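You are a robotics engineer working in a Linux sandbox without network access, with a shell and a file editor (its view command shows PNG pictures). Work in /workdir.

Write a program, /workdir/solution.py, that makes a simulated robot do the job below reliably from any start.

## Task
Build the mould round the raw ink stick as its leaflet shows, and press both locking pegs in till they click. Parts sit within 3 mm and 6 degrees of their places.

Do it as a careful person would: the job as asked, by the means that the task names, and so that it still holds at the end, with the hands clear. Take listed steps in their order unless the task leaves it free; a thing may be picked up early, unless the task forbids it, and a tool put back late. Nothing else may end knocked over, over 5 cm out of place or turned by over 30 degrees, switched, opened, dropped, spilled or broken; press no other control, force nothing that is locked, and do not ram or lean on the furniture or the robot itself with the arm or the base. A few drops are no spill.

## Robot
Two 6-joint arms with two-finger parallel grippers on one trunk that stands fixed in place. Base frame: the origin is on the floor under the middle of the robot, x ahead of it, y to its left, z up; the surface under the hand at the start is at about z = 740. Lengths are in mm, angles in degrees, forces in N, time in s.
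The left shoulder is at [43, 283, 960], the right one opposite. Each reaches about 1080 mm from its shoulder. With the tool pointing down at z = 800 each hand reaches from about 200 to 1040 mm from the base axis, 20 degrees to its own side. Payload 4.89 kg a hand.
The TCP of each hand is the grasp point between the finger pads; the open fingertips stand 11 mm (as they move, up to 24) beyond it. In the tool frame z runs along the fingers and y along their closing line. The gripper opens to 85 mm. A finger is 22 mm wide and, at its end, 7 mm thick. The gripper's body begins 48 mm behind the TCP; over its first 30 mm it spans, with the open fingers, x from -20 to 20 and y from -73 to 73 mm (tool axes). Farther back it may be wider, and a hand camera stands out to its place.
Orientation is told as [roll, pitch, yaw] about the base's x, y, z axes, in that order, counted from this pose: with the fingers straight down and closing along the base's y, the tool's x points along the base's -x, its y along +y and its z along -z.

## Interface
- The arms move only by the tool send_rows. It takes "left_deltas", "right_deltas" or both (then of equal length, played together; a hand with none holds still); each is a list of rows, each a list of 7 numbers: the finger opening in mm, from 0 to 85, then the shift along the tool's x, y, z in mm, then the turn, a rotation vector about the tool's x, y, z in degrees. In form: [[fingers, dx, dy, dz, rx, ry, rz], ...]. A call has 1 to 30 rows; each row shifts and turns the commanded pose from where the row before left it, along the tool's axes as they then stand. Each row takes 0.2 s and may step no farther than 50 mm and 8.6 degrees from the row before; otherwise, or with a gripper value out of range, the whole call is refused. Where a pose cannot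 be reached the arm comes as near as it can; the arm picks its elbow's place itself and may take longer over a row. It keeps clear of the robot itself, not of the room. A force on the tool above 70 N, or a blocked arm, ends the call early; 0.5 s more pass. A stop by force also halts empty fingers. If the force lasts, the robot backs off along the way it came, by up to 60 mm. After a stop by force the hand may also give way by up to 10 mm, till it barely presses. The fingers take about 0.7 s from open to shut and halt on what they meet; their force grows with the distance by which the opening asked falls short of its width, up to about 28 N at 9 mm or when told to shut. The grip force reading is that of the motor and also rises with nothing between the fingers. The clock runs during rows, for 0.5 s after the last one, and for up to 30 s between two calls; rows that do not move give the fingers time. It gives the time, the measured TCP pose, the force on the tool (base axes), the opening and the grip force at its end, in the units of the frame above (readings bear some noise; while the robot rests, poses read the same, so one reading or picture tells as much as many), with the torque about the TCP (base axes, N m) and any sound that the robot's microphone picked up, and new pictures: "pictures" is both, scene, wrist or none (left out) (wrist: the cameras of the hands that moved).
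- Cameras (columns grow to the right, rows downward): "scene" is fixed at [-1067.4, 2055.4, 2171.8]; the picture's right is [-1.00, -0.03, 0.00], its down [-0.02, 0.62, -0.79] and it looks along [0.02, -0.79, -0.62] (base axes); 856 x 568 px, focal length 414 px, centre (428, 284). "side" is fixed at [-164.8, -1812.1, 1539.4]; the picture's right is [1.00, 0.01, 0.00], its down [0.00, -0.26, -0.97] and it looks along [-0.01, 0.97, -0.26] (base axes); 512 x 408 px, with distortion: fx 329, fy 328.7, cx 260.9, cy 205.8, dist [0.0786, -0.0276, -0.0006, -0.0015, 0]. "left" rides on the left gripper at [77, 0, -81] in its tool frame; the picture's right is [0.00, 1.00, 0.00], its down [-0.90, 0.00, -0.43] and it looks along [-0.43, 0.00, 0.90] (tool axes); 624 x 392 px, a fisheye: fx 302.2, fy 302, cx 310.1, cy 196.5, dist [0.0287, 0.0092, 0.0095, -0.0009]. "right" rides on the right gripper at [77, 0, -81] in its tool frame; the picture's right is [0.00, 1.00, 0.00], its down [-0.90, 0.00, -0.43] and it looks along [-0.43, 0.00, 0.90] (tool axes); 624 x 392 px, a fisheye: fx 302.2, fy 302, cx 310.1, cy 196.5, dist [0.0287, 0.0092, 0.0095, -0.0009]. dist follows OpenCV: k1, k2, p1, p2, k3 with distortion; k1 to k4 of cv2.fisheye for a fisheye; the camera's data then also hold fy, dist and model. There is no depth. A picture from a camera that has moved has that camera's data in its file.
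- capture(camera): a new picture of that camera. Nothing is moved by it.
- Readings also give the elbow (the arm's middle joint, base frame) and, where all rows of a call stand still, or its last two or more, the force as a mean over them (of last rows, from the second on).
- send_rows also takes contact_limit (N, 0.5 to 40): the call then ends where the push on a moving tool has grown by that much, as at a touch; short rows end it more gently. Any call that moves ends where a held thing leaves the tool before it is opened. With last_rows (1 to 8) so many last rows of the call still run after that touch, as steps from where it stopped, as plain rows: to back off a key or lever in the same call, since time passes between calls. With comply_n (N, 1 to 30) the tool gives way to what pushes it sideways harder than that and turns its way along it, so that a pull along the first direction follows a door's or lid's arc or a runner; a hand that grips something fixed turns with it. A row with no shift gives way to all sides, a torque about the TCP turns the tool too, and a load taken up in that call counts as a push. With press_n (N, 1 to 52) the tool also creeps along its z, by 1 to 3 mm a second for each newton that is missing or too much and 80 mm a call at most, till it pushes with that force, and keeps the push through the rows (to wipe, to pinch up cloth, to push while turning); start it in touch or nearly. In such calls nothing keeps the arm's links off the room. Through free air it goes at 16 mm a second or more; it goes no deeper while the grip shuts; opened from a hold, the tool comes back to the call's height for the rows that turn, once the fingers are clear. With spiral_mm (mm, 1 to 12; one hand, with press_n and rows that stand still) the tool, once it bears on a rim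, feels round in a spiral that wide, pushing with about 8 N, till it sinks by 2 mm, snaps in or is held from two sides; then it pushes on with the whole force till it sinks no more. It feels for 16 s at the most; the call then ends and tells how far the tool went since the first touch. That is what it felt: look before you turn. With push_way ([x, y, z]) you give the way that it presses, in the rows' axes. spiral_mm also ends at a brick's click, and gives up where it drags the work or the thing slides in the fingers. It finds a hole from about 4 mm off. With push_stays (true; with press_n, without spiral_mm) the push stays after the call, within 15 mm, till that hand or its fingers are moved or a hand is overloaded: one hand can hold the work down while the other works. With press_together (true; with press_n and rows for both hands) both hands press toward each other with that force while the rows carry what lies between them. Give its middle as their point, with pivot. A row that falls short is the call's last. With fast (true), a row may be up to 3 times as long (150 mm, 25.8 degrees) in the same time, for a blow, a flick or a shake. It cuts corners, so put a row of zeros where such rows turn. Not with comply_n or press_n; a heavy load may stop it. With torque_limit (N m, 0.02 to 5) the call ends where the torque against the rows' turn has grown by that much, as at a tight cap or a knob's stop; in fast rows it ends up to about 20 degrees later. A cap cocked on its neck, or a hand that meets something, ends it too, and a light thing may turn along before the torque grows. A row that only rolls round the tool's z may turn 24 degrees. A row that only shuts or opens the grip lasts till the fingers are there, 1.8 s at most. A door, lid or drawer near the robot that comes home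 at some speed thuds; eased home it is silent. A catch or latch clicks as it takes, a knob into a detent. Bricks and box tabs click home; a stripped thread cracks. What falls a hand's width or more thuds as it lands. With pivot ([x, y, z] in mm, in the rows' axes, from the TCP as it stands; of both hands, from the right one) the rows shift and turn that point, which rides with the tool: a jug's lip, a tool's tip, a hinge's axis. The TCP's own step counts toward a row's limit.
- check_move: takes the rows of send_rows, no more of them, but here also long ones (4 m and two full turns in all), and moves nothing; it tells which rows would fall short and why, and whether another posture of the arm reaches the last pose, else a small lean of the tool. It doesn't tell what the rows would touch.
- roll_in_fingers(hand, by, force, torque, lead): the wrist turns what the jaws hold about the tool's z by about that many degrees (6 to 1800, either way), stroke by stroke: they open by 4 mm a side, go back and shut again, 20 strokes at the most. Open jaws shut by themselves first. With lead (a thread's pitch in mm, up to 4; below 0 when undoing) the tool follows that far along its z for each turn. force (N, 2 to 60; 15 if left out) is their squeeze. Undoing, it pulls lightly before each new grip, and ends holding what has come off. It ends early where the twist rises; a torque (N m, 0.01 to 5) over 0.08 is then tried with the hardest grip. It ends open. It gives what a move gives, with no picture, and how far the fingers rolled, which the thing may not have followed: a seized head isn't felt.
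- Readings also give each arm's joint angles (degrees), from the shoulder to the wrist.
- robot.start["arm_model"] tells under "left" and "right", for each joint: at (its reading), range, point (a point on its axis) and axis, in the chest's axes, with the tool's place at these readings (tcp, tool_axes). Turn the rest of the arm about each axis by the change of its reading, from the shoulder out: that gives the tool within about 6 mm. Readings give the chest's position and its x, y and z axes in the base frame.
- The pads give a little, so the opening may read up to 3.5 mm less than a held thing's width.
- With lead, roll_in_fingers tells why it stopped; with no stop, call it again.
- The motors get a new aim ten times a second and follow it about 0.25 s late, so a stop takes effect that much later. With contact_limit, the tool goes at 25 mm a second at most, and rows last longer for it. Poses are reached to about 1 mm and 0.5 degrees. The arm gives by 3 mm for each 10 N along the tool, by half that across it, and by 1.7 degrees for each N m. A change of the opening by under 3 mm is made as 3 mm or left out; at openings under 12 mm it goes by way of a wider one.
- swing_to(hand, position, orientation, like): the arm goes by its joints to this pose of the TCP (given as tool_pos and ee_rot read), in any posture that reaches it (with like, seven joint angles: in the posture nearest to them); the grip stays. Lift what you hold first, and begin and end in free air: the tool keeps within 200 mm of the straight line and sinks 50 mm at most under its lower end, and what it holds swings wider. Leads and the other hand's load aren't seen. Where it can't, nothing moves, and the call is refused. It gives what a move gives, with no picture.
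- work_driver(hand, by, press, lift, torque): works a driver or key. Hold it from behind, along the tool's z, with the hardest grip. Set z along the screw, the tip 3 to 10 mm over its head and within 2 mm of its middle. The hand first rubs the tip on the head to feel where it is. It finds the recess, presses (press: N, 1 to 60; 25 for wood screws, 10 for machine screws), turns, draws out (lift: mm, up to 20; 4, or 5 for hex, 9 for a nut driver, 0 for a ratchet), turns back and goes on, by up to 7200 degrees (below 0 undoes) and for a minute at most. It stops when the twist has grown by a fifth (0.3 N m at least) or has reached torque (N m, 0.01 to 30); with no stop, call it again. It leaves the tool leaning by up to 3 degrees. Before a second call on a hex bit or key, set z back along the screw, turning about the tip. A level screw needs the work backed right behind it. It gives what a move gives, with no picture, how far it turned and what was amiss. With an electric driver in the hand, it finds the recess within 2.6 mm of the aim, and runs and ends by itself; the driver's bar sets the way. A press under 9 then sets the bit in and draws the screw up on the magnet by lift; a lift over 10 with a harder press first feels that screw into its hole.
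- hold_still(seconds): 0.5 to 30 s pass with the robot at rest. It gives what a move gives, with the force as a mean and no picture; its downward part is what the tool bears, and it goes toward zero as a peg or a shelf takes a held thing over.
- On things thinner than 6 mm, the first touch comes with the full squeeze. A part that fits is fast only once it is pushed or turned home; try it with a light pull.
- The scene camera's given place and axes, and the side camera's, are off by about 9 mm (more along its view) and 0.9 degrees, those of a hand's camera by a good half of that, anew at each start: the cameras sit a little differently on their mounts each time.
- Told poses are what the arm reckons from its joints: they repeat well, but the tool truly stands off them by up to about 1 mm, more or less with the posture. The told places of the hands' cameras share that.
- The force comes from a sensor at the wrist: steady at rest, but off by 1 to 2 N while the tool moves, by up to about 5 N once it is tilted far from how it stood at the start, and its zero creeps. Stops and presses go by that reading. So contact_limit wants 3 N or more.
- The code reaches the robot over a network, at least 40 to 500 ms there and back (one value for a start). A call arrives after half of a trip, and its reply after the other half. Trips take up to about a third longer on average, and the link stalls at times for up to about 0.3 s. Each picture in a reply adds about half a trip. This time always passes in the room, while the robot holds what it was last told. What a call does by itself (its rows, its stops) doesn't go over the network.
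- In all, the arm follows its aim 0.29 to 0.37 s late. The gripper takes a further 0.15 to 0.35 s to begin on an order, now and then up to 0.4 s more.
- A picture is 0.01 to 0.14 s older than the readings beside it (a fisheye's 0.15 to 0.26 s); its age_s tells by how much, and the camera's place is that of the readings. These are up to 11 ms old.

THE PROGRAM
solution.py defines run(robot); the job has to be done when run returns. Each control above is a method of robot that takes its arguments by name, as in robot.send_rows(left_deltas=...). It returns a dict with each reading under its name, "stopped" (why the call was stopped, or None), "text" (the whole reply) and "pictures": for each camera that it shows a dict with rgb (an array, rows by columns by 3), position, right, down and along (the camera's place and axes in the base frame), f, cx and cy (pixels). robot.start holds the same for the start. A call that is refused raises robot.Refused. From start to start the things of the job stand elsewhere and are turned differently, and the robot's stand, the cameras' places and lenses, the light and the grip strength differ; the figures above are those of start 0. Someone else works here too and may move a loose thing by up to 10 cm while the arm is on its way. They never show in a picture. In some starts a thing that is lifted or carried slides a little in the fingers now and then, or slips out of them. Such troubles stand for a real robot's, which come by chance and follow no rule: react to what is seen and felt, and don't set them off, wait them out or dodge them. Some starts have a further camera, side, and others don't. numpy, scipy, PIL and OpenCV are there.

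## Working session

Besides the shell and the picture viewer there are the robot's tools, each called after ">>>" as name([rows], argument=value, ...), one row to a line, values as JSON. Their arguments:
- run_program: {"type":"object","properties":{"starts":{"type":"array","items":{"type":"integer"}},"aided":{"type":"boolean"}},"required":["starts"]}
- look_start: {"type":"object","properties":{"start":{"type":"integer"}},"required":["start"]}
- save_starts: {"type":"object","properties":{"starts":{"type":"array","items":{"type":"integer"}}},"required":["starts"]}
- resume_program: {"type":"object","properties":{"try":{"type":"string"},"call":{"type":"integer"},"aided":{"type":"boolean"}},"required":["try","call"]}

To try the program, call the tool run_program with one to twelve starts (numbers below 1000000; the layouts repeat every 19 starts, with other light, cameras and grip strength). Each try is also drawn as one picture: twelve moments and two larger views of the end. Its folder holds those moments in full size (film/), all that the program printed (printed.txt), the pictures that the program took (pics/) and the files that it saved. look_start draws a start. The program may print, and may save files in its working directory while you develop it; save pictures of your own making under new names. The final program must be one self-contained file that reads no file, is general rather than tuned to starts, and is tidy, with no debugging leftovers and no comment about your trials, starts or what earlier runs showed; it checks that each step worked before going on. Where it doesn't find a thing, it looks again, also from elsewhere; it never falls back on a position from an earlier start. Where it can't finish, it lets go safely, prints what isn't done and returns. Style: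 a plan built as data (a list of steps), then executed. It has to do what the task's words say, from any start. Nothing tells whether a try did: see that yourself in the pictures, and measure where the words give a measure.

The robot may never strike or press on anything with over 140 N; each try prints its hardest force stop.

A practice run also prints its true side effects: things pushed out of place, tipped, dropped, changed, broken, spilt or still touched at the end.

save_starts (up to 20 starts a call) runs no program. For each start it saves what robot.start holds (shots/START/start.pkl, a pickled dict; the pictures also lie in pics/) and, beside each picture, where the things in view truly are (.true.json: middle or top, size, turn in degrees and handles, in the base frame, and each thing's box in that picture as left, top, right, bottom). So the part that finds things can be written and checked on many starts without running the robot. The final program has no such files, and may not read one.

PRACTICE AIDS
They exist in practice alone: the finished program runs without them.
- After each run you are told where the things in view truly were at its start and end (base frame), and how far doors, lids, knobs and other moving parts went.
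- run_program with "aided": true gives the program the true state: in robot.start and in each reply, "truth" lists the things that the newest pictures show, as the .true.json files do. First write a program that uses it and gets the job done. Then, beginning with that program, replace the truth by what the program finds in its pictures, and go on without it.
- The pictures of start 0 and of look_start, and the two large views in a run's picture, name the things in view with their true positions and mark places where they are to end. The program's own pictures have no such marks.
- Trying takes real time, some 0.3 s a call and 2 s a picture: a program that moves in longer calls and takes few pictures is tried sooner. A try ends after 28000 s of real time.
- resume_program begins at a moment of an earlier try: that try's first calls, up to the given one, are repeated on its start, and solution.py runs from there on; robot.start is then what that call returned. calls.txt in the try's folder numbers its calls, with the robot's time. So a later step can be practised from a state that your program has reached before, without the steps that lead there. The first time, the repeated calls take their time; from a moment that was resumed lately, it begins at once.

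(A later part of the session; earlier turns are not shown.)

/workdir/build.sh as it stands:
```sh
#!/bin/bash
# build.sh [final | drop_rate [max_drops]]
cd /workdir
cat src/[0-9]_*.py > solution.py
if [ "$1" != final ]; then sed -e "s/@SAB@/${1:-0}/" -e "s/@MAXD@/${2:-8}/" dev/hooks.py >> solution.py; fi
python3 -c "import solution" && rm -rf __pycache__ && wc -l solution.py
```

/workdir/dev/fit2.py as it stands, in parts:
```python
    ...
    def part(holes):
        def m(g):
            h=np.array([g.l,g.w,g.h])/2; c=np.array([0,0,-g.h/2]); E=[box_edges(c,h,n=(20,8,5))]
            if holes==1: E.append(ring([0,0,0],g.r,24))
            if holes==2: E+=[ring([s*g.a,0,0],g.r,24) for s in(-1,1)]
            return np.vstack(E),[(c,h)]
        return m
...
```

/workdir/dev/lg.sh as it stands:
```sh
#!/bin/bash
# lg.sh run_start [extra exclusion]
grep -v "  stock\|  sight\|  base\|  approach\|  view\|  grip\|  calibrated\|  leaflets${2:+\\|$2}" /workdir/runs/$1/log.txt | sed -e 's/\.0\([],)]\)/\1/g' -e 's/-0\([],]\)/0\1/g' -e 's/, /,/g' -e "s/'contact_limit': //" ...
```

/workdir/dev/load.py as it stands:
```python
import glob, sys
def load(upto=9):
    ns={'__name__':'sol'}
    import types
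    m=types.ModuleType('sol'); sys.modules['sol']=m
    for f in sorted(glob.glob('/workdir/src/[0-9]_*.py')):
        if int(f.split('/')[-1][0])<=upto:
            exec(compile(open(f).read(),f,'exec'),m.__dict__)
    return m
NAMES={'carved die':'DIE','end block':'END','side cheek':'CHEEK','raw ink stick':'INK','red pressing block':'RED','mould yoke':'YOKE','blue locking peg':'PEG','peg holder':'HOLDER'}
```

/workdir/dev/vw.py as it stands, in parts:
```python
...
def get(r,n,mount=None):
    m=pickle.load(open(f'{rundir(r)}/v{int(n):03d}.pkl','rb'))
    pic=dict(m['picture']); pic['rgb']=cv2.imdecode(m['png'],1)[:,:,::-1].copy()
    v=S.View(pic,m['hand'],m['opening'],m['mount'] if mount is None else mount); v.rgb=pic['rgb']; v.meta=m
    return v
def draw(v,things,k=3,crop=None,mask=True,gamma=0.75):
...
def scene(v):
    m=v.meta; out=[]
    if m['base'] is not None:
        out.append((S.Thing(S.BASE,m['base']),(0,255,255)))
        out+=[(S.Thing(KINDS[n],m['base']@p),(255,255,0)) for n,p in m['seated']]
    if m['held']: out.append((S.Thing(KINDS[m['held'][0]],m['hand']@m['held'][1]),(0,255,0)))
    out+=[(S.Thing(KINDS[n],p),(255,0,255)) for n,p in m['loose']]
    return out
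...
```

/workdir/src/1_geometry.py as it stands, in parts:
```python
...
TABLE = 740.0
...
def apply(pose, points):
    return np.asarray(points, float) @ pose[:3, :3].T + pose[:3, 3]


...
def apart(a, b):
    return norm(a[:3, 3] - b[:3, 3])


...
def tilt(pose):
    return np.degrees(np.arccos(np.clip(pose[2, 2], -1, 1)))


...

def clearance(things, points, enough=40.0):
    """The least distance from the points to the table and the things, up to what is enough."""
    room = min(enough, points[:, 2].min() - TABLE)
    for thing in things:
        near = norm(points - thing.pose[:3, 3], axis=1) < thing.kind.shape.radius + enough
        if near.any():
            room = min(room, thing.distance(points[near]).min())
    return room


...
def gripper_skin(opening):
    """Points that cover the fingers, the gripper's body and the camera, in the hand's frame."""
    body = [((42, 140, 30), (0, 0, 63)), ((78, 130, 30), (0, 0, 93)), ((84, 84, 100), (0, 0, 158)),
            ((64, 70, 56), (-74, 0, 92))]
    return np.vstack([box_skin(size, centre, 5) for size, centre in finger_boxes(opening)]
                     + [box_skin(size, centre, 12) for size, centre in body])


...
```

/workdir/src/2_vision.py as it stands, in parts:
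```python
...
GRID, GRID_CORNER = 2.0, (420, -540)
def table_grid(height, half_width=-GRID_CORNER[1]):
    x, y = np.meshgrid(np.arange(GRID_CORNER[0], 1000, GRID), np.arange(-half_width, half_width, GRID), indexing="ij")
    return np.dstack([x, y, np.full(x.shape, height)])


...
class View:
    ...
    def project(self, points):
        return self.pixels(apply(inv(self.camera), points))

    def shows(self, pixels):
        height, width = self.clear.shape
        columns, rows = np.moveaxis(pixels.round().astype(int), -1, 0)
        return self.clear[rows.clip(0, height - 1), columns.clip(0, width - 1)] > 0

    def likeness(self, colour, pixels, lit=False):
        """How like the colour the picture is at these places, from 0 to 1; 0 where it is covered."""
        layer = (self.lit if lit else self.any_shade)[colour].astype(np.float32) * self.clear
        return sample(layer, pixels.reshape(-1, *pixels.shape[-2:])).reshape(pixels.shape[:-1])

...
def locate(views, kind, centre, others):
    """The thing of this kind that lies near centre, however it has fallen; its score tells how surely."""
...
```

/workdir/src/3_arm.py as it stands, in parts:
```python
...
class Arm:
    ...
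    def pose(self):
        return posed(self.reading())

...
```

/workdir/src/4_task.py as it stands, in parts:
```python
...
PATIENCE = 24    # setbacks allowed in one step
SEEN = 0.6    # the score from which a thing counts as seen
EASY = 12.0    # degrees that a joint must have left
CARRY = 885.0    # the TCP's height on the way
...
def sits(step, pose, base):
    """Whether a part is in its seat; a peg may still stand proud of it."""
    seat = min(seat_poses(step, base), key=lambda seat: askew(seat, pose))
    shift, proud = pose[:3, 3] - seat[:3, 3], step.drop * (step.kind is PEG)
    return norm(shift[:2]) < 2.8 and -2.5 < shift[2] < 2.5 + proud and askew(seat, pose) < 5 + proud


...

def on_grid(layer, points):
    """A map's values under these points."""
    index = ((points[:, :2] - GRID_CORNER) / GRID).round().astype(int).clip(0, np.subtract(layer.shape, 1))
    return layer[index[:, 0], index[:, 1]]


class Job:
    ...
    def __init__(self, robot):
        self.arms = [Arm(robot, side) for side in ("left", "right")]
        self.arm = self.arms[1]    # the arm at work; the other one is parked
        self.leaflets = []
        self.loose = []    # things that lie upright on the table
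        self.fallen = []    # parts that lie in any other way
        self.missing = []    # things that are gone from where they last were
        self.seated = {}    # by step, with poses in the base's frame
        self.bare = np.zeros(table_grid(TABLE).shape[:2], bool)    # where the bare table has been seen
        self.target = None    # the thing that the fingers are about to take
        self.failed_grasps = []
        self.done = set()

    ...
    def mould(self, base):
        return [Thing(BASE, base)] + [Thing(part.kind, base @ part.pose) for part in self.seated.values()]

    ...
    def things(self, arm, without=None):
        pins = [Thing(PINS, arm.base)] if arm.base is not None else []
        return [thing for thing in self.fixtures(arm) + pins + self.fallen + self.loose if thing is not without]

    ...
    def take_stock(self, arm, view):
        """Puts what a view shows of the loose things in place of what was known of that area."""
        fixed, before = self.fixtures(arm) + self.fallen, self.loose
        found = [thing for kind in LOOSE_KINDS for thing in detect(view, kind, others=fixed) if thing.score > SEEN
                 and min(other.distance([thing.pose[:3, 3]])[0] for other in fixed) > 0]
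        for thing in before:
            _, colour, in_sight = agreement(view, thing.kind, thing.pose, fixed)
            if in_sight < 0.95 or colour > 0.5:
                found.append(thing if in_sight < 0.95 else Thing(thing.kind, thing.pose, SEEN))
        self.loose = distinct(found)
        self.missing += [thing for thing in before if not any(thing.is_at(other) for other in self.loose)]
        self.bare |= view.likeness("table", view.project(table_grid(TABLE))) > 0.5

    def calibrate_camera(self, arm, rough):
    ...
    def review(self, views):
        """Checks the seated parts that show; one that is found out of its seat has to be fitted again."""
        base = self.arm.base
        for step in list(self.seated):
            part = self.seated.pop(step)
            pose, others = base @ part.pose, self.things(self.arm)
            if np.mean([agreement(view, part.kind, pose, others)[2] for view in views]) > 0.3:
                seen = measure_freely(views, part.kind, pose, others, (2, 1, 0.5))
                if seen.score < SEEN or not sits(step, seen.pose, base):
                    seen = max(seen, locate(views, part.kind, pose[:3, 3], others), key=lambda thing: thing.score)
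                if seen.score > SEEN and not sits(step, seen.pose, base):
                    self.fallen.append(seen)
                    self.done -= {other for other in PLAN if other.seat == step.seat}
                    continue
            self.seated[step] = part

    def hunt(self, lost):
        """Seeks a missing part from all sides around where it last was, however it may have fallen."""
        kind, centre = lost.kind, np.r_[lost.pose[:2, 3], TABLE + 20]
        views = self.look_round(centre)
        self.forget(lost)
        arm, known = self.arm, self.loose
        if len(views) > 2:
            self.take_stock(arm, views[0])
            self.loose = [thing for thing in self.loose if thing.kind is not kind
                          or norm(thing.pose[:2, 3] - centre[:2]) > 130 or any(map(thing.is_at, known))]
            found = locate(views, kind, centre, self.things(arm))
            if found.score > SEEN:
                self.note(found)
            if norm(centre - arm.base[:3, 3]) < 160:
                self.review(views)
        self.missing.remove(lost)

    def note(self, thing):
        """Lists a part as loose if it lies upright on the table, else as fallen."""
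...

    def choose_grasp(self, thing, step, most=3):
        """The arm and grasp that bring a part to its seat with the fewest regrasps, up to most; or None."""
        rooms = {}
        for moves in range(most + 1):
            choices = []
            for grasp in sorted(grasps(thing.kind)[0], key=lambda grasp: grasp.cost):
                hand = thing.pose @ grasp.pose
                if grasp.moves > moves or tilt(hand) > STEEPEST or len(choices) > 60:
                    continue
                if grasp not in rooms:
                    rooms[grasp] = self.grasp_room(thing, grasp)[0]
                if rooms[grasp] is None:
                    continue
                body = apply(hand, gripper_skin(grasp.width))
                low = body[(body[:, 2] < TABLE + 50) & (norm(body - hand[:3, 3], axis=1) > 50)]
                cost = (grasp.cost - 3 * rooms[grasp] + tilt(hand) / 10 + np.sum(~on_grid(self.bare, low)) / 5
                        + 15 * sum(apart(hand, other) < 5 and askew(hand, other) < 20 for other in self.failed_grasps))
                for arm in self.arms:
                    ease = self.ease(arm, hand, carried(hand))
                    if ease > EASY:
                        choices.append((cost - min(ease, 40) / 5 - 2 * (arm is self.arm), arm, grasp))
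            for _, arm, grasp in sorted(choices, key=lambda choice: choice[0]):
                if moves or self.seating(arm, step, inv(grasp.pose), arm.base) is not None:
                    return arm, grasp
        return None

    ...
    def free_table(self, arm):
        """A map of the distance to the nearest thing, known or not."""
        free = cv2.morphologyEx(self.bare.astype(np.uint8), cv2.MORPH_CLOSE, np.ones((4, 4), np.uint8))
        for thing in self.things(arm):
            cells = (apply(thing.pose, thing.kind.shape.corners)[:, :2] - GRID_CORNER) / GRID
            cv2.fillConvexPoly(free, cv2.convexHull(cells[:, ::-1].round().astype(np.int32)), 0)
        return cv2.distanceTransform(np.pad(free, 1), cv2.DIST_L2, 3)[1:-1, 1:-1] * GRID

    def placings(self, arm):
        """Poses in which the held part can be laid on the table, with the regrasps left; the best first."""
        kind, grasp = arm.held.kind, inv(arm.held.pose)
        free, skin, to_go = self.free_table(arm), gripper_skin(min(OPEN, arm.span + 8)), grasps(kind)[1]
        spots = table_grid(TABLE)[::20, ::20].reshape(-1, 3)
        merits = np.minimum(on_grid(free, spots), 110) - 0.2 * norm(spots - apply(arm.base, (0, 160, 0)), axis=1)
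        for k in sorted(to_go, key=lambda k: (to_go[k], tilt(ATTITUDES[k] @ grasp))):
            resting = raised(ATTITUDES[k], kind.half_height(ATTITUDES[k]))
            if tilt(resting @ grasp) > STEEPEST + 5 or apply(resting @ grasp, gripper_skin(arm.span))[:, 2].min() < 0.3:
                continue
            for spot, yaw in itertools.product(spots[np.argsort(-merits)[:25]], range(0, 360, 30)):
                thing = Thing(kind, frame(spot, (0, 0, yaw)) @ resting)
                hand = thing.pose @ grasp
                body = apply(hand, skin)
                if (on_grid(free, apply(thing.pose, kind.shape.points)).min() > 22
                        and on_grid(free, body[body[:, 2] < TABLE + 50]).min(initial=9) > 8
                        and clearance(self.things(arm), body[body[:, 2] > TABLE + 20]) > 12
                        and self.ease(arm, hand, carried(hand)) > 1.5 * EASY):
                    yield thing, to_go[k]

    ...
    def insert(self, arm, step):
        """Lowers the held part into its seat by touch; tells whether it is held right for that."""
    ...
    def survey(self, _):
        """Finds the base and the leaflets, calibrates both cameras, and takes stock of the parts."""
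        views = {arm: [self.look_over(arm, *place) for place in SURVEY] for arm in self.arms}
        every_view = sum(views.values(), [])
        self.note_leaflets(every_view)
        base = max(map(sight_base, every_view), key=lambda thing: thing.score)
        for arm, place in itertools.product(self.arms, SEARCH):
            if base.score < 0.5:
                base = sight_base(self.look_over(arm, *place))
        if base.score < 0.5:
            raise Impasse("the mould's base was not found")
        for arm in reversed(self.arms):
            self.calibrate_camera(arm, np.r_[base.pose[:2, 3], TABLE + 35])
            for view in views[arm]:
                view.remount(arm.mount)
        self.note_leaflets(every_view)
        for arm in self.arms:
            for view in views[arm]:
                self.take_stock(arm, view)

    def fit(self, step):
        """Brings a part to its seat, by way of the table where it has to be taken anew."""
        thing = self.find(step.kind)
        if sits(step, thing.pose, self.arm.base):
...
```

View /workdir/view/v.png

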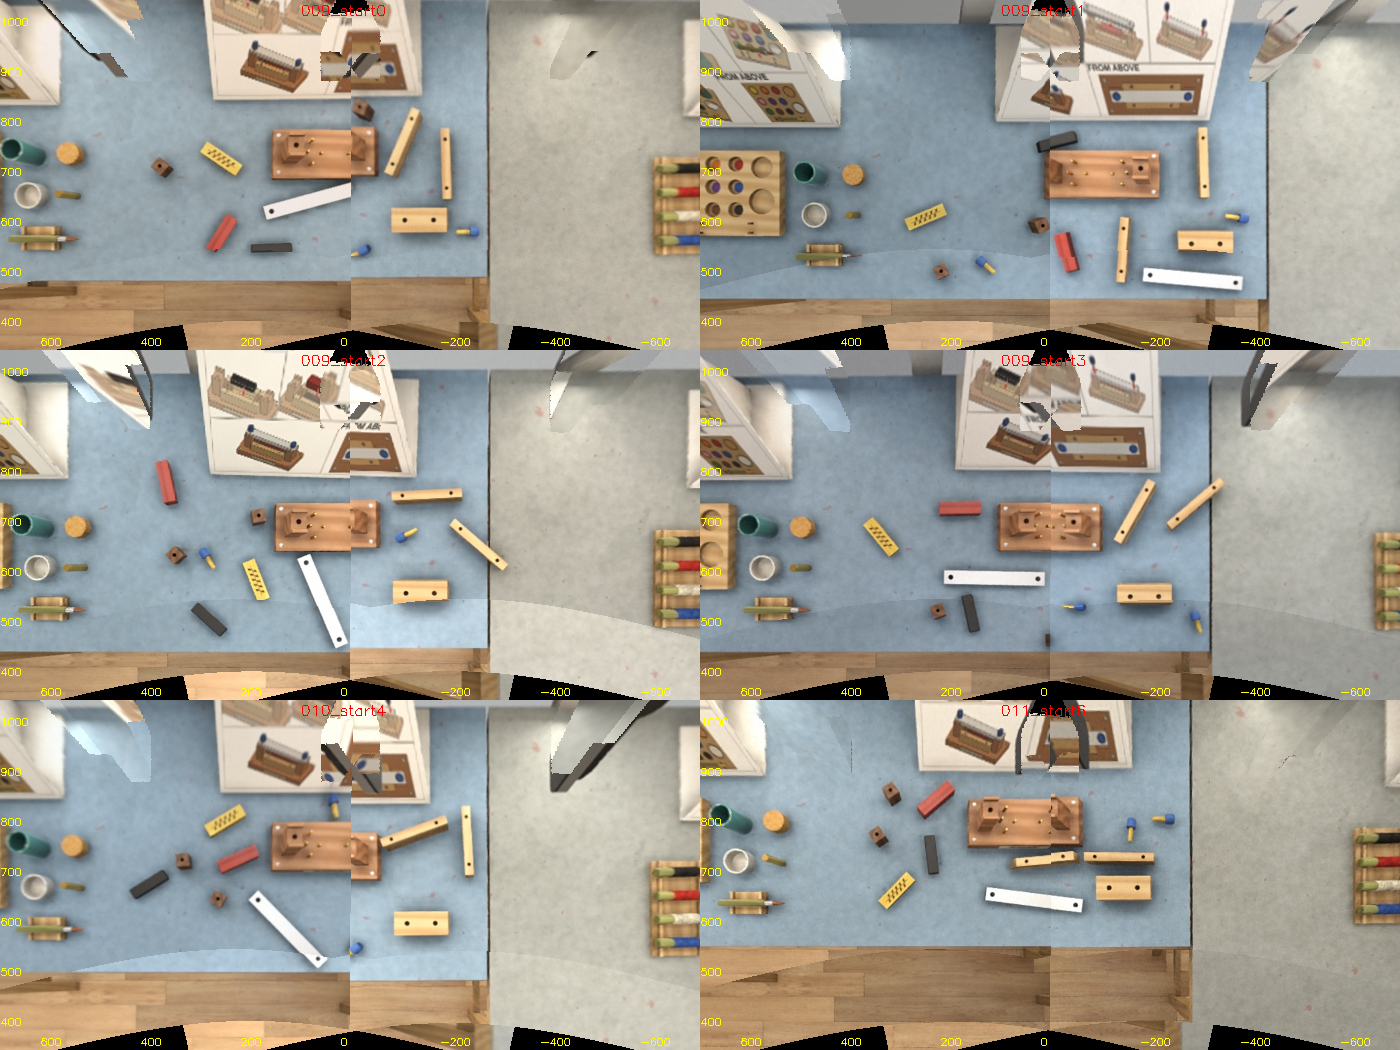

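```bash
cd /workdir && python3 - <<'E'
import re
p='src/4_task.py'; s=open(p).read()
def rep(a,b,n=1):
    global s
    assert s.count(a)==n,(a,s.count(a))
    s=s.replace(a,b)
rep('''def on_grid(layer, points):
''','''def footprint(points):
    """A map of the table with 1 under the hull of these points."""
    cells = ((points[:, :2] - GRID_CORNER) / GRID).round().astype(np.int32)
    return cv2.fillConvexPoly(np.zeros(table_grid(TABLE).shape[:2], np.uint8), cv2.convexHull(cells[:, ::-1].copy()), 1)


def on_grid(layer, points):
''')
rep('''        self.bare = np.zeros(table_grid(TABLE).shape[:2], bool)    # where the bare table has been seen
''','''        self.bare = np.zeros(table_grid(TABLE).shape[:2], np.uint8)    # a map of where the table was last seen bare
        self.outside = None    # a map of the distance from the area that the job's things took up at first
''')
rep('''        self.bare |= view.likeness("table", view.project(table_grid(TABLE))) > 0.5
''','''        cells = table_grid(TABLE)
        pixels = view.project(cells)
        steep = view.shows(pixels) & (norm(cells - view.eye, axis=2) < 1.5 * (view.eye[2] - TABLE))
        self.bare[steep] = view.likeness("table", pixels)[steep] > 0.5
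''')
rep('''                    seen = max(seen, locate(views, part.kind, pose[:3, 3], others), key=lambda thing: thing.score)
                if seen.score > SEEN and not sits(step, seen.pose, base):
''','''                    found = locate(views, part.kind, pose[:3, 3], others)
                    if found.score > seen.score + 0.2 and apart(found.pose, pose) > 3:
                        seen = found
                if seen.score > SEEN and not sits(step, seen.pose, base):
''')
rep('''            if found.score > SEEN:
                self.note(found)''','''            if found.score > GLIMPSED:
                self.note(found)''')
rep('''SEEN = 0.6    # the score from which a thing counts as seen
''','''SEEN, GLIMPSED = 0.6, 0.4    # the scores from which a thing counts as seen, and as worth a closer look
''')
rep('''                body = apply(hand, gripper_skin(grasp.width))
                low = body[(body[:, 2] < TABLE + 50) & (norm(body - hand[:3, 3], axis=1) > 50)]
                cost = (grasp.cost - 3 * rooms[grasp] + tilt(hand) / 10 + np.sum(~on_grid(self.bare, low)) / 5
''','''                cost = (grasp.cost - 3 * rooms[grasp] + tilt(hand) / 10 + self.trespass(hand, grasp.width)
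''')
rep('''    def choose_grasp(self''','''    def trespass(self, hand, opening):
        """How far the gripper reaches out of the job's area where it is low enough to meet other things."""
        body = apply(hand, gripper_skin(opening))
        return on_grid(self.outside, body[body[:, 2] < TABLE + 60]).max(initial=50) - 50

    def choose_grasp(self''')
rep('''        """A map of the distance to the nearest thing, known or not."""
        free = cv2.morphologyEx(self.bare.astype(np.uint8), cv2.MORPH_CLOSE, np.ones((4, 4), np.uint8))
        for thing in self.things(arm):
            cells = (apply(thing.pose, thing.kind.shape.corners)[:, :2] - GRID_CORNER) / GRID
            cv2.fillConvexPoly(free, cv2.convexHull(cells[:, ::-1].round().astype(np.int32)), 0)
        return cv2.distanceTransform(np.pad(free, 1), cv2.DIST_L2, 3)[1:-1, 1:-1] * GRID
''','''        """A map of the distance to the nearest thing, known or not, and to the border of the job's area."""
        free = cv2.morphologyEx(self.bare, cv2.MORPH_CLOSE, np.ones((5, 5), np.uint8)) & (self.outside < 25)
        for thing in self.things(arm):
            free &= 1 - footprint(apply(thing.pose, thing.kind.shape.corners))
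        return cv2.distanceTransform(np.pad(free, 1), cv2.DIST_L2, 3)[1:-1, 1:-1] * GRID
''')
rep('''                body = apply(hand, skin)
                if (on_grid(free, apply(thing.pose, kind.shape.points)).min() > 22
                        and on_grid(free, body[body[:, 2] < TABLE + 50]).min(initial=9) > 8
                        and clearance(self.things(arm), body[body[:, 2] > TABLE + 20]) > 12
''','''                if (on_grid(free, apply(thing.pose, kind.shape.points)).min() > 18 and not self.trespass(hand, arm.span)
                        and clearance(self.things(arm), apply(hand, skin), floor=0) > 8
''')
rep('''                self.take_stock(arm, view)

    def fit''','''                self.take_stock(arm, view)
        corners = [apply(thing.pose, thing.kind.shape.corners) for thing in self.loose + self.mould(self.arm.base)]
        self.outside = cv2.distanceTransform(1 - footprint(np.vstack(corners)), cv2.DIST_L2, 3) * GRID

    def fit''')
open(p,'w').write(s)
p='src/1_geometry.py'; s=open(p).read()
rep('''def clearance(things, points, enough=40.0):''','''def clearance(things, points, enough=40.0, floor=TABLE):''')
rep('''points[:, 2].min() - TABLE)
    for thing''','''points[:, 2].min() - floor)
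    for thing''')
open(p,'w').write(s)
E
./build.sh 0
```

```text
1697 solution.py
```

>>> run_program(starts=[100,101,102,103])

```text
start 100: the program ran to its end; ended at 519 s after 167 calls; force stops 0; side effects: none; picture: runs/012_start100/film.png
truly, at the start (base frame, mm): carved die middle [571.0, 216.0, 746.0], turned 38.0 degrees; end block middle [818.0, -34.0, 754.0], turned -35.0 degrees; side cheek middle [740.0, -147.0, 754.0], turned 2.0 degrees; end block middle [545.0, 80.0, 754.0], turned -139.0 degrees; side cheek middle [814.0, -262.0, 754.0], turned 174.0 degrees; raw ink stick middle [733.0, 292.0, 746.0], turned -67.0 degrees; red pressing block middle [799.0, 237.0, 749.0], turned -89.0 degrees; mould yoke middle [624.0, -2.0, 746.0], turned -99.0 degrees; blue locking peg middle [662.0, 210.0, 749.0], turned 97.0 degrees; blue locking peg middle [712.0, -260.0, 749.0], turned -56.0 degrees; peg holder middle [617.0, -198.0, 756.0], turned -90.0 degrees; brass brush cap middle [670.0, 485.0, 761.0], turned -90.0 degrees; pocket brush middle [589.0, 535.0, 752.0], turned 0.0 degrees; brush rest middle [590.0, 550.0, 746.0], turned -90.0 degrees; cork stopper middle [747.0, 487.0, 751.0], turned -90.0 degrees
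truly, at the end (base frame, mm): carved die middle [747.0, 0.0, 766.0], turned -90.0 degrees; end block middle [747.0, 52.0, 774.0], turned -90.0 degrees; side cheek middle [726.0, 0.0, 774.0], turned 90.0 degrees; end block middle [747.0, -53.0, 774.0], turned 0.0 degrees; side cheek middle [768.0, 0.0, 774.0], turned -90.0 degrees; raw ink stick middle [746.0, 0.0, 778.0], turned 90.0 degrees; red pressing block middle [799.0, 237.0, 749.0], turned -89.0 degrees; mould yoke middle [624.0, -2.0, 746.0], turned -99.0 degrees; blue locking peg middle [662.0, 210.0, 749.0], turned 97.0 degrees; blue locking peg middle [712.0, -260.0, 749.0], turned -56.0 degrees; pocket brush middle [589.0, 535.0, 752.0], turned 0.0 degrees; brush rest middle [590.0, 550.0, 746.0], turned -90.0 degrees; blue-bound cane middle [575.0, -705.0, 755.0], turned -179.0 degrees; brass brush cap middle [670.0, 485.0, 761.0], turned -90.0 degrees; white mixing dish middle [670.0, 562.0, 749.0], turned -90.0 degrees; white-bound cane middle [621.0, -705.0, 755.0], turned -179.0 degrees
put in the ink stick: there is no room to lay the ink stick down
put in the ink stick: there is no room to lay the ink stick down
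put in the ink stick: there is no room to lay the ink stick down
Not done: put in the ink stick; put in the pressing block; lay the yoke on the posts; stick the first peg in; press the first peg home; stick the second peg in; press the second peg home; check the finished mould

start 101: the program ran to its end; ended at 755 s after 285 calls; force stops 0; side effects: none; picture: runs/012_start101/film.png
truly, at the start (base frame, mm): carved die middle [665.0, 303.0, 746.0], turned 136.0 degrees; end block middle [769.0, 338.0, 754.0], turned 35.0 degrees; side cheek middle [725.0, -139.0, 754.0], turned -91.0 degrees; end block middle [853.0, 312.0, 754.0], turned -55.0 degrees; side cheek middle [722.0, 9.0, 754.0], turned -85.0 degrees; raw ink stick middle [737.0, 235.0, 746.0], turned 7.0 degrees; red pressing block middle [844.0, 226.0, 749.0], turned 131.0 degrees; mould yoke middle [647.0, 31.0, 746.0], turned -97.0 degrees; blue locking peg middle [782.0, -159.0, 749.0], turned -94.0 degrees; blue locking peg middle [804.0, -222.0, 749.0], turned 89.0 degrees; peg holder middle [667.0, -148.0, 756.0], turned -90.0 degrees; brass brush cap middle [720.0, 535.0, 761.0], turned -90.0 degrees; pocket brush middle [639.0, 585.0, 752.0], turned 0.0 degrees; brush rest middle [640.0, 600.0, 746.0], turned -90.0 degrees
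truly, at the end (base frame, mm): end block middle [797.0, -3.0, 774.0], turned 0.0 degrees; side cheek middle [818.0, 50.0, 774.0], turned -90.0 degrees; end block middle [797.0, 103.0, 774.0], turned 90.0 degrees; side cheek middle [776.0, 50.0, 774.0], turned -90.0 degrees; raw ink stick middle [797.0, 51.0, 778.0], turned -90.0 degrees; red pressing block middle [797.0, 50.0, 793.0], turned 90.0 degrees; mould yoke middle [797.0, 50.0, 809.0], turned -90.0 degrees; blue locking peg middle [797.0, -33.0, 811.0], turned -170.0 degrees; blue locking peg middle [797.0, 133.0, 811.0], turned 180.0 degrees; pocket brush middle [639.0, 585.0, 752.0], turned 0.0 degrees; blue-bound cane middle [625.0, -655.0, 755.0], turned -179.0 degrees; brush rest middle [640.0, 600.0, 746.0], turned -90.0 degrees; white-bound cane middle [671.0, -655.0, 755.0], turned -179.0 degrees; brass brush cap middle [720.0, 535.0, 761.0], turned -90.0 degrees; cane rest middle [692.0, -655.0, 746.0], turned -90.0 degrees; white mixing dish middle [720.0, 612.0, 749.0], turned -90.0 degrees

start 102: the program ran to its end; ended at 451 s after 166 calls; force stops 0; side effects: none; picture: runs/012_start102/film.png
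truly, at the start (base frame, mm): carved die middle [579.0, 207.0, 746.0], turned -81.0 degrees; end block middle [534.0, 28.0, 754.0], turned -113.0 degrees; side cheek middle [672.0, -254.0, 754.0], turned -31.0 degrees; end block middle [480.0, 59.0, 754.0], turned -108.0 degrees; side cheek middle [511.0, -240.0, 754.0], turned 91.0 degrees; raw ink stick middle [663.0, 176.0, 746.0], turned 71.0 degrees; red pressing block middle [774.0, 208.0, 749.0], turned -75.0 degrees; mould yoke middle [599.0, -101.0, 746.0], turned -102.0 degrees; blue locking peg middle [724.0, 64.0, 749.0], turned 61.0 degrees; blue locking peg middle [512.0, -350.0, 749.0], turned 121.0 degrees; peg holder middle [567.0, -298.0, 756.0], turned -90.0 degrees; brass brush cap middle [620.0, 385.0, 761.0], turned -90.0 degrees; cork stopper middle [697.0, 387.0, 751.0], turned -90.0 degrees; teal water pot middle [697.0, 465.0, 761.0], turned -90.0 degrees; pocket brush middle [539.0, 435.0, 752.0], turned 0.0 degrees; white mixing dish middle [620.0, 462.0, 749.0], turned -90.0 degrees
truly, at the end (base frame, mm): carved die middle [697.0, -100.0, 766.0], turned -90.0 degrees; end block middle [697.0, -47.0, 774.0], turned 180.0 degrees; side cheek middle [718.0, -100.0, 774.0], turned 90.0 degrees; end block middle [697.0, -153.0, 774.0], turned 0.0 degrees; side cheek middle [676.0, -100.0, 774.0], turned 90.0 degrees; raw ink stick middle [698.0, -100.0, 778.0], turned 90.0 degrees; red pressing block middle [774.0, 208.0, 749.0], turned -75.0 degrees; mould yoke middle [599.0, -101.0, 746.0], turned -102.0 degrees; blue locking peg middle [724.0, 64.0, 749.0], turned 61.0 degrees; blue locking peg middle [512.0, -350.0, 749.0], turned 121.0 degrees; pocket brush middle [539.0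, 435.0, 752.0], turned 0.0 degrees; brush rest middle [540.0, 450.0, 746.0], turned -90.0 degrees; white mixing dish middle [620.0, 462.0, 749.0], turned -90.0 degrees; brass brush cap middle [620.0, 385.0, 761.0], turned -90.0 degrees; peg holder middle [567.0, -298.0, 756.0], turned -90.0 degrees; paint block middle [662.0, 630.0, 753.0], turned -90.0 degrees
put in the ink stick: there is no room to lay the ink stick down
put in the ink stick: there is no room to lay the ink stick down
put in the ink stick: there is no room to lay the ink stick down
Not done: put in the ink stick; put in the pressing block; lay the yoke on the posts; stick the first peg in; press the first peg home; stick the second peg in; press the second peg home; check the finished mould

start 103: the program ran to its end; ended at 875 s after 301 calls; force stops 0; side effects: none; picture: runs/012_start103/film.png
truly, at the start (base frame, mm): carved die middle [591.0, 134.0, 746.0], turned 0.0 degrees; end block middle [491.0, 121.0, 754.0], turned -171.0 degrees; side cheek middle [738.0, -224.0, 754.0], turned -114.0 degrees; end block middle [604.0, -130.0, 754.0], turned 9.0 degrees; side cheek middle [668.0, -348.0, 754.0], turned 14.0 degrees; raw ink stick middle [699.0, 269.0, 746.0], turned 144.0 degrees; red pressing block middle [709.0, 149.0, 749.0], turned -113.0 degrees; mould yoke middle [544.0, -2.0, 746.0], turned 35.0 degrees; blue locking peg middle [501.0, -139.0, 749.0], turned -115.0 degrees; blue locking peg middle [661.0, -172.0, 749.0], turned 162.0 degrees; peg holder middle [567.0, -248.0, 756.0], turned -90.0 degrees; brass brush cap middle [620.0, 435.0, 761.0], turned -90.0 degrees; pocket brush middle [539.0, 485.0, 752.0], turned 0.0 degrees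; cork stopper middle [697.0, 437.0, 751.0], turned -90.0 degrees; brush rest middle [540.0, 500.0, 746.0], turned -90.0 degrees; white mixing dish middle [620.0, 512.0, 749.0], turned -90.0 degrees
truly, at the end (base frame, mm): carved die middle [697.0, -49.0, 766.0], turned -90.0 degrees; end block middle [697.0, 3.0, 774.0], turned -180.0 degrees; side cheek middle [718.0, -50.0, 774.0], turned -90.0 degrees; end block middle [697.0, -103.0, 774.0], turned 0.0 degrees; side cheek middle [676.0, -49.0, 774.0], turned -90.0 degrees; raw ink stick middle [697.0, -50.0, 778.0], turned 90.0 degrees; red pressing block middle [697.0, -49.0, 793.0], turned -90.0 degrees; mould yoke middle [697.0, -50.0, 809.0], turned 90.0 degrees; blue locking peg middle [697.0, -133.0, 811.0], turned -168.0 degrees; blue locking peg middle [697.0, 33.0, 811.0], turned 166.0 degrees; pocket brush middle [539.0, 485.0, 752.0], turned 0.0 degrees; brush rest middle [540.0, 500.0, 746.0], turned -90.0 degrees; brass brush cap middle [620.0, 435.0, 761.0], turned -90.0 degrees; white mixing dish middle [620.0, 512.0, 749.0], turned -90.0 degrees; blue-bound cane middle [525.0, -755.0, 755.0], turned -179.0 degrees; white-bound cane middle [571.0, -755.0, 755.0], turned -179.0 degrees
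```

```bash
cd /workdir && dev/lg.sh 012_start100 | awk '/fit \[put in the ink/{f=1} f' | cut -c1-260 | head -50; echo; dev/lg.sh 012_start102 | awk '/fit \[put in the ink/{f=1} f' | cut -c1-260 | head -30
```

```text
> fit [put in the ink stick]
> take [left,ink stick:1.00@[733.2,291.6,746,0,0,113.1],grasp(w22.0 m0 c0 [0,0,23.4,0,0,180])]
  measure take ink stick:1.00@[733.4,291.6,746,0,0,113] from [733.2,291.6,746,0,0,113.1]
  send t=478.4 {7} -> None [] at [733.2,291.8,769.5,0.2,-0.1,-67.1] aimz 769.3 F [0.3,0.6,1.1] open 31.7
  taken ink stick:1.00@[0.1,0,-23.7,0,0,180]
> line_up [left,put in the ink stick,[0,0]]
  hyp ['0.98 [-0.3,-0.6,-23.7,0,0,180]','0.88 [-0.9,-0.6,-23.3,0,0.1,179.9]','0.73 [-0.4,-0.6,-24.2,0,1.1,179.9]']
  held ink stick:1.00@[-0.3,-0.6,-23.7,0,0,180]
  hyp ['0.64 [-0.4,-0.6,-23.7,0,0,179.9]','0.63 [-2.3,-0.8,-19.1,0,0,179.9]','0.65 [-2.2,-0.8,-18.3,0,2,179.9]']
  held ink stick:1.00@[-2.2,-0.8,-18.3,0,2,179.9]
> set_down [left,put in the ink stick]
!! put in the ink stick: there is no room to lay the ink stick down
> recover [put in the ink stick]
> set_down [left,put in the ink stick]
!! put in the ink stick: there is no room to lay the ink stick down
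> recover [put in the ink stick]
> set_down [left,put in the ink stick]
!! put in the ink stick: there is no room to lay the ink stick down
!! Not done: put in the ink stick; put in the pressing block; lay the yoke on the posts; stick the first peg in; press the first peg home; stick the second peg in; press the second peg home; check the finished mould
> set_down [left,put in the ink stick]
  send t=505.0 {5} -> stopped in row 6 (left hand): the force on the tool changed by as much [] at [745.7,0.7,812.4,0,0,89.8] aimz 812.4 F [0,0.3,1.4] open 21.6

> fit [put in the ink stick]
> take [right,ink stick:1.00@[664,176.2,745.9,0,0,71.2],grasp(w22.0 m0 c0 [0,0,23.4,0,0,0])]
  measure take ink stick:0.96@[663.7,176.1,745.9,0,0,71.4] from [664,176.2,745.9,0,0,71.2]
  send t=416.7 {7} -> None [] at [663.7,175.5,769.2,0.1,0.3,71.2] aimz 769.2 F [-0.6,0.2,0.6] open 31.5
  taken ink stick:1.00@[0.3,0,-23.4,0,0,0]
> line_up [right,put in the ink stick,[0,0]]
  hyp ['0.98 [0.2,-0.8,-23.4,0,-0.1,-0.1]','0.86 [0.1,-0.9,-23.1,0,-0.1,-0.2]','0.73 [0.6,-0.9,-24.4,0,-1.9,-0.2]']
  held ink stick:1.00@[0.2,-0.8,-23.4,0,-0.1,-0.1]
  hyp ['0.60 [0.1,-0.7,-23.4,0,-0.1,0]','0.55 [-7.2,-0.5,-18.6,0,-0.1,0]','0.61 [-6.9,-0.5,-18.5,0,-3.2,0]']
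  held ink stick:1.00@[-6.9,-0.5,-18.5,0,-3.2,0]
> set_down [right,put in the ink stick]
!! put in the ink stick: there is no room to lay the ink stick down
> recover [put in the ink stick]
> set_down [right,put in the ink stick]
!! put in the ink stick: there is no room to lay the ink stick down
> recover [put in the ink stick]
> set_down [right,put in the ink stick]
!! put in the ink stick: there is no room to lay the ink stick down
!! Not done: put in the ink stick; put in the pressing block; lay the yoke on the posts; stick the first peg in; press the first peg home; stick the second peg in; press the second peg home; check the finished mould
> set_down [right,put in the ink stick]
  send t=438.9 {5} -> stopped in row 6 (right hand): the force on the tool changed by as muc [] at [697.9,-99.9,812.2,0,0.5,89.9] aimz 812.2 F [-0.5,0.6,1.3] open 21.6
```

View /workdir/runs/012_start103/film.png

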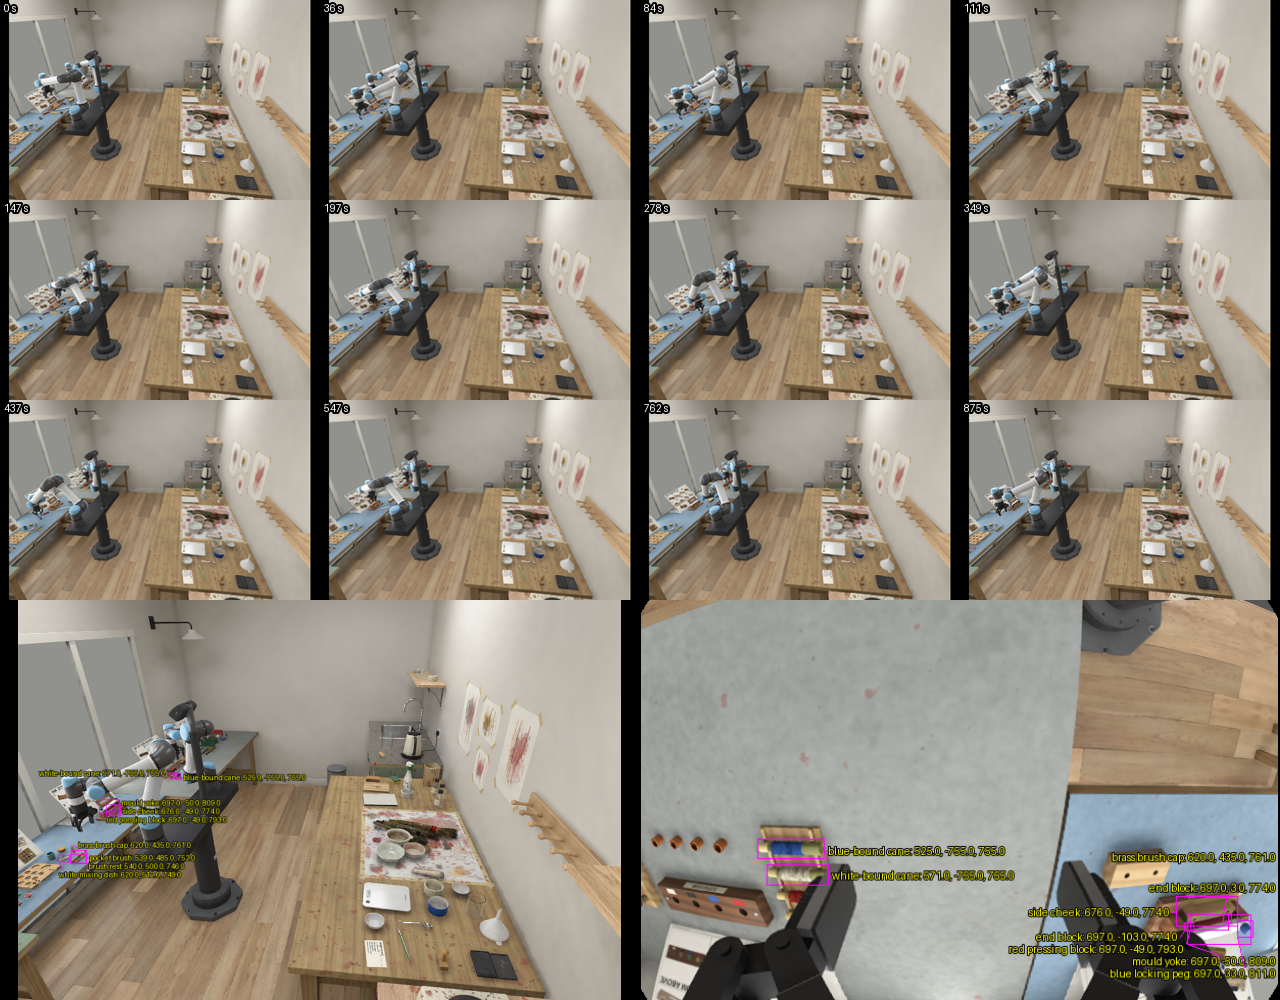

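```bash
cd /workdir && for r in 012_start100 012_start102; do awk '/fit \[put in the ink/{f=1} f' runs/$r/log.txt | grep "  view" | head -5; done; python3 - <<'E'
import sys; sys.path.insert(0,'/workdir/dev')
from vw import *
import glob
ims=[]
for run in ['012_start100','012_start102']:
    ns=sorted(int(f[-7:-4]) for f in glob.glob(f'/workdir/runs/{run}/v*.pkl'))[-2:]
    for n in ns:
        v=get(run,n)
        ims.append(draw(v,[],k=4,crop=(240,150,380,320),mask=False))
        ims.append(draw(v,scene(v)[-1:] if 0 else [t for t in scene(v) if t[1]==(0,255,0)],k=4,crop=(240,150,380,320),mask=False))
cv2.imwrite('/workdir/view/v.png',cv2.resize(np.vstack([np.hstack(ims[:4]),np.hstack(ims[4:])]),None,fx=0.8,fy=0.8,interpolation=cv2.INTER_AREA))
E
```

```text
  view44 t=466.8 left [734.5, 292.9, 885.1, -0.2, -0.2, -67.1] open 85.2
  view45 t=471.9 left [733.2, 291.9, 799.5, 0.2, -0.1, -67.1] open 31.7
  view46 t=491.4 left [747.8, 0.6, 871.0, 0.0, -0.0, 90.3] open 21.6
  view47 t=501.6 left [745.8, 0.5, 823.6, 0.0, -0.0, 89.8] open 21.6
  view43 t=407.1 right [663.5, 176.7, 885.0, 0.0, 0.2, 71.2] open 85.1
  view44 t=411.2 right [664.2, 175.9, 799.1, 0.1, 0.3, 71.2] open 31.5
  view45 t=427.1 right [698.0, -100.4, 870.7, -0.3, 0.2, 89.9] open 21.6
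  view46 t=436.3 right [698.2, -99.8, 822.4, -0.0, 0.5, 89.9] open 21.6
```

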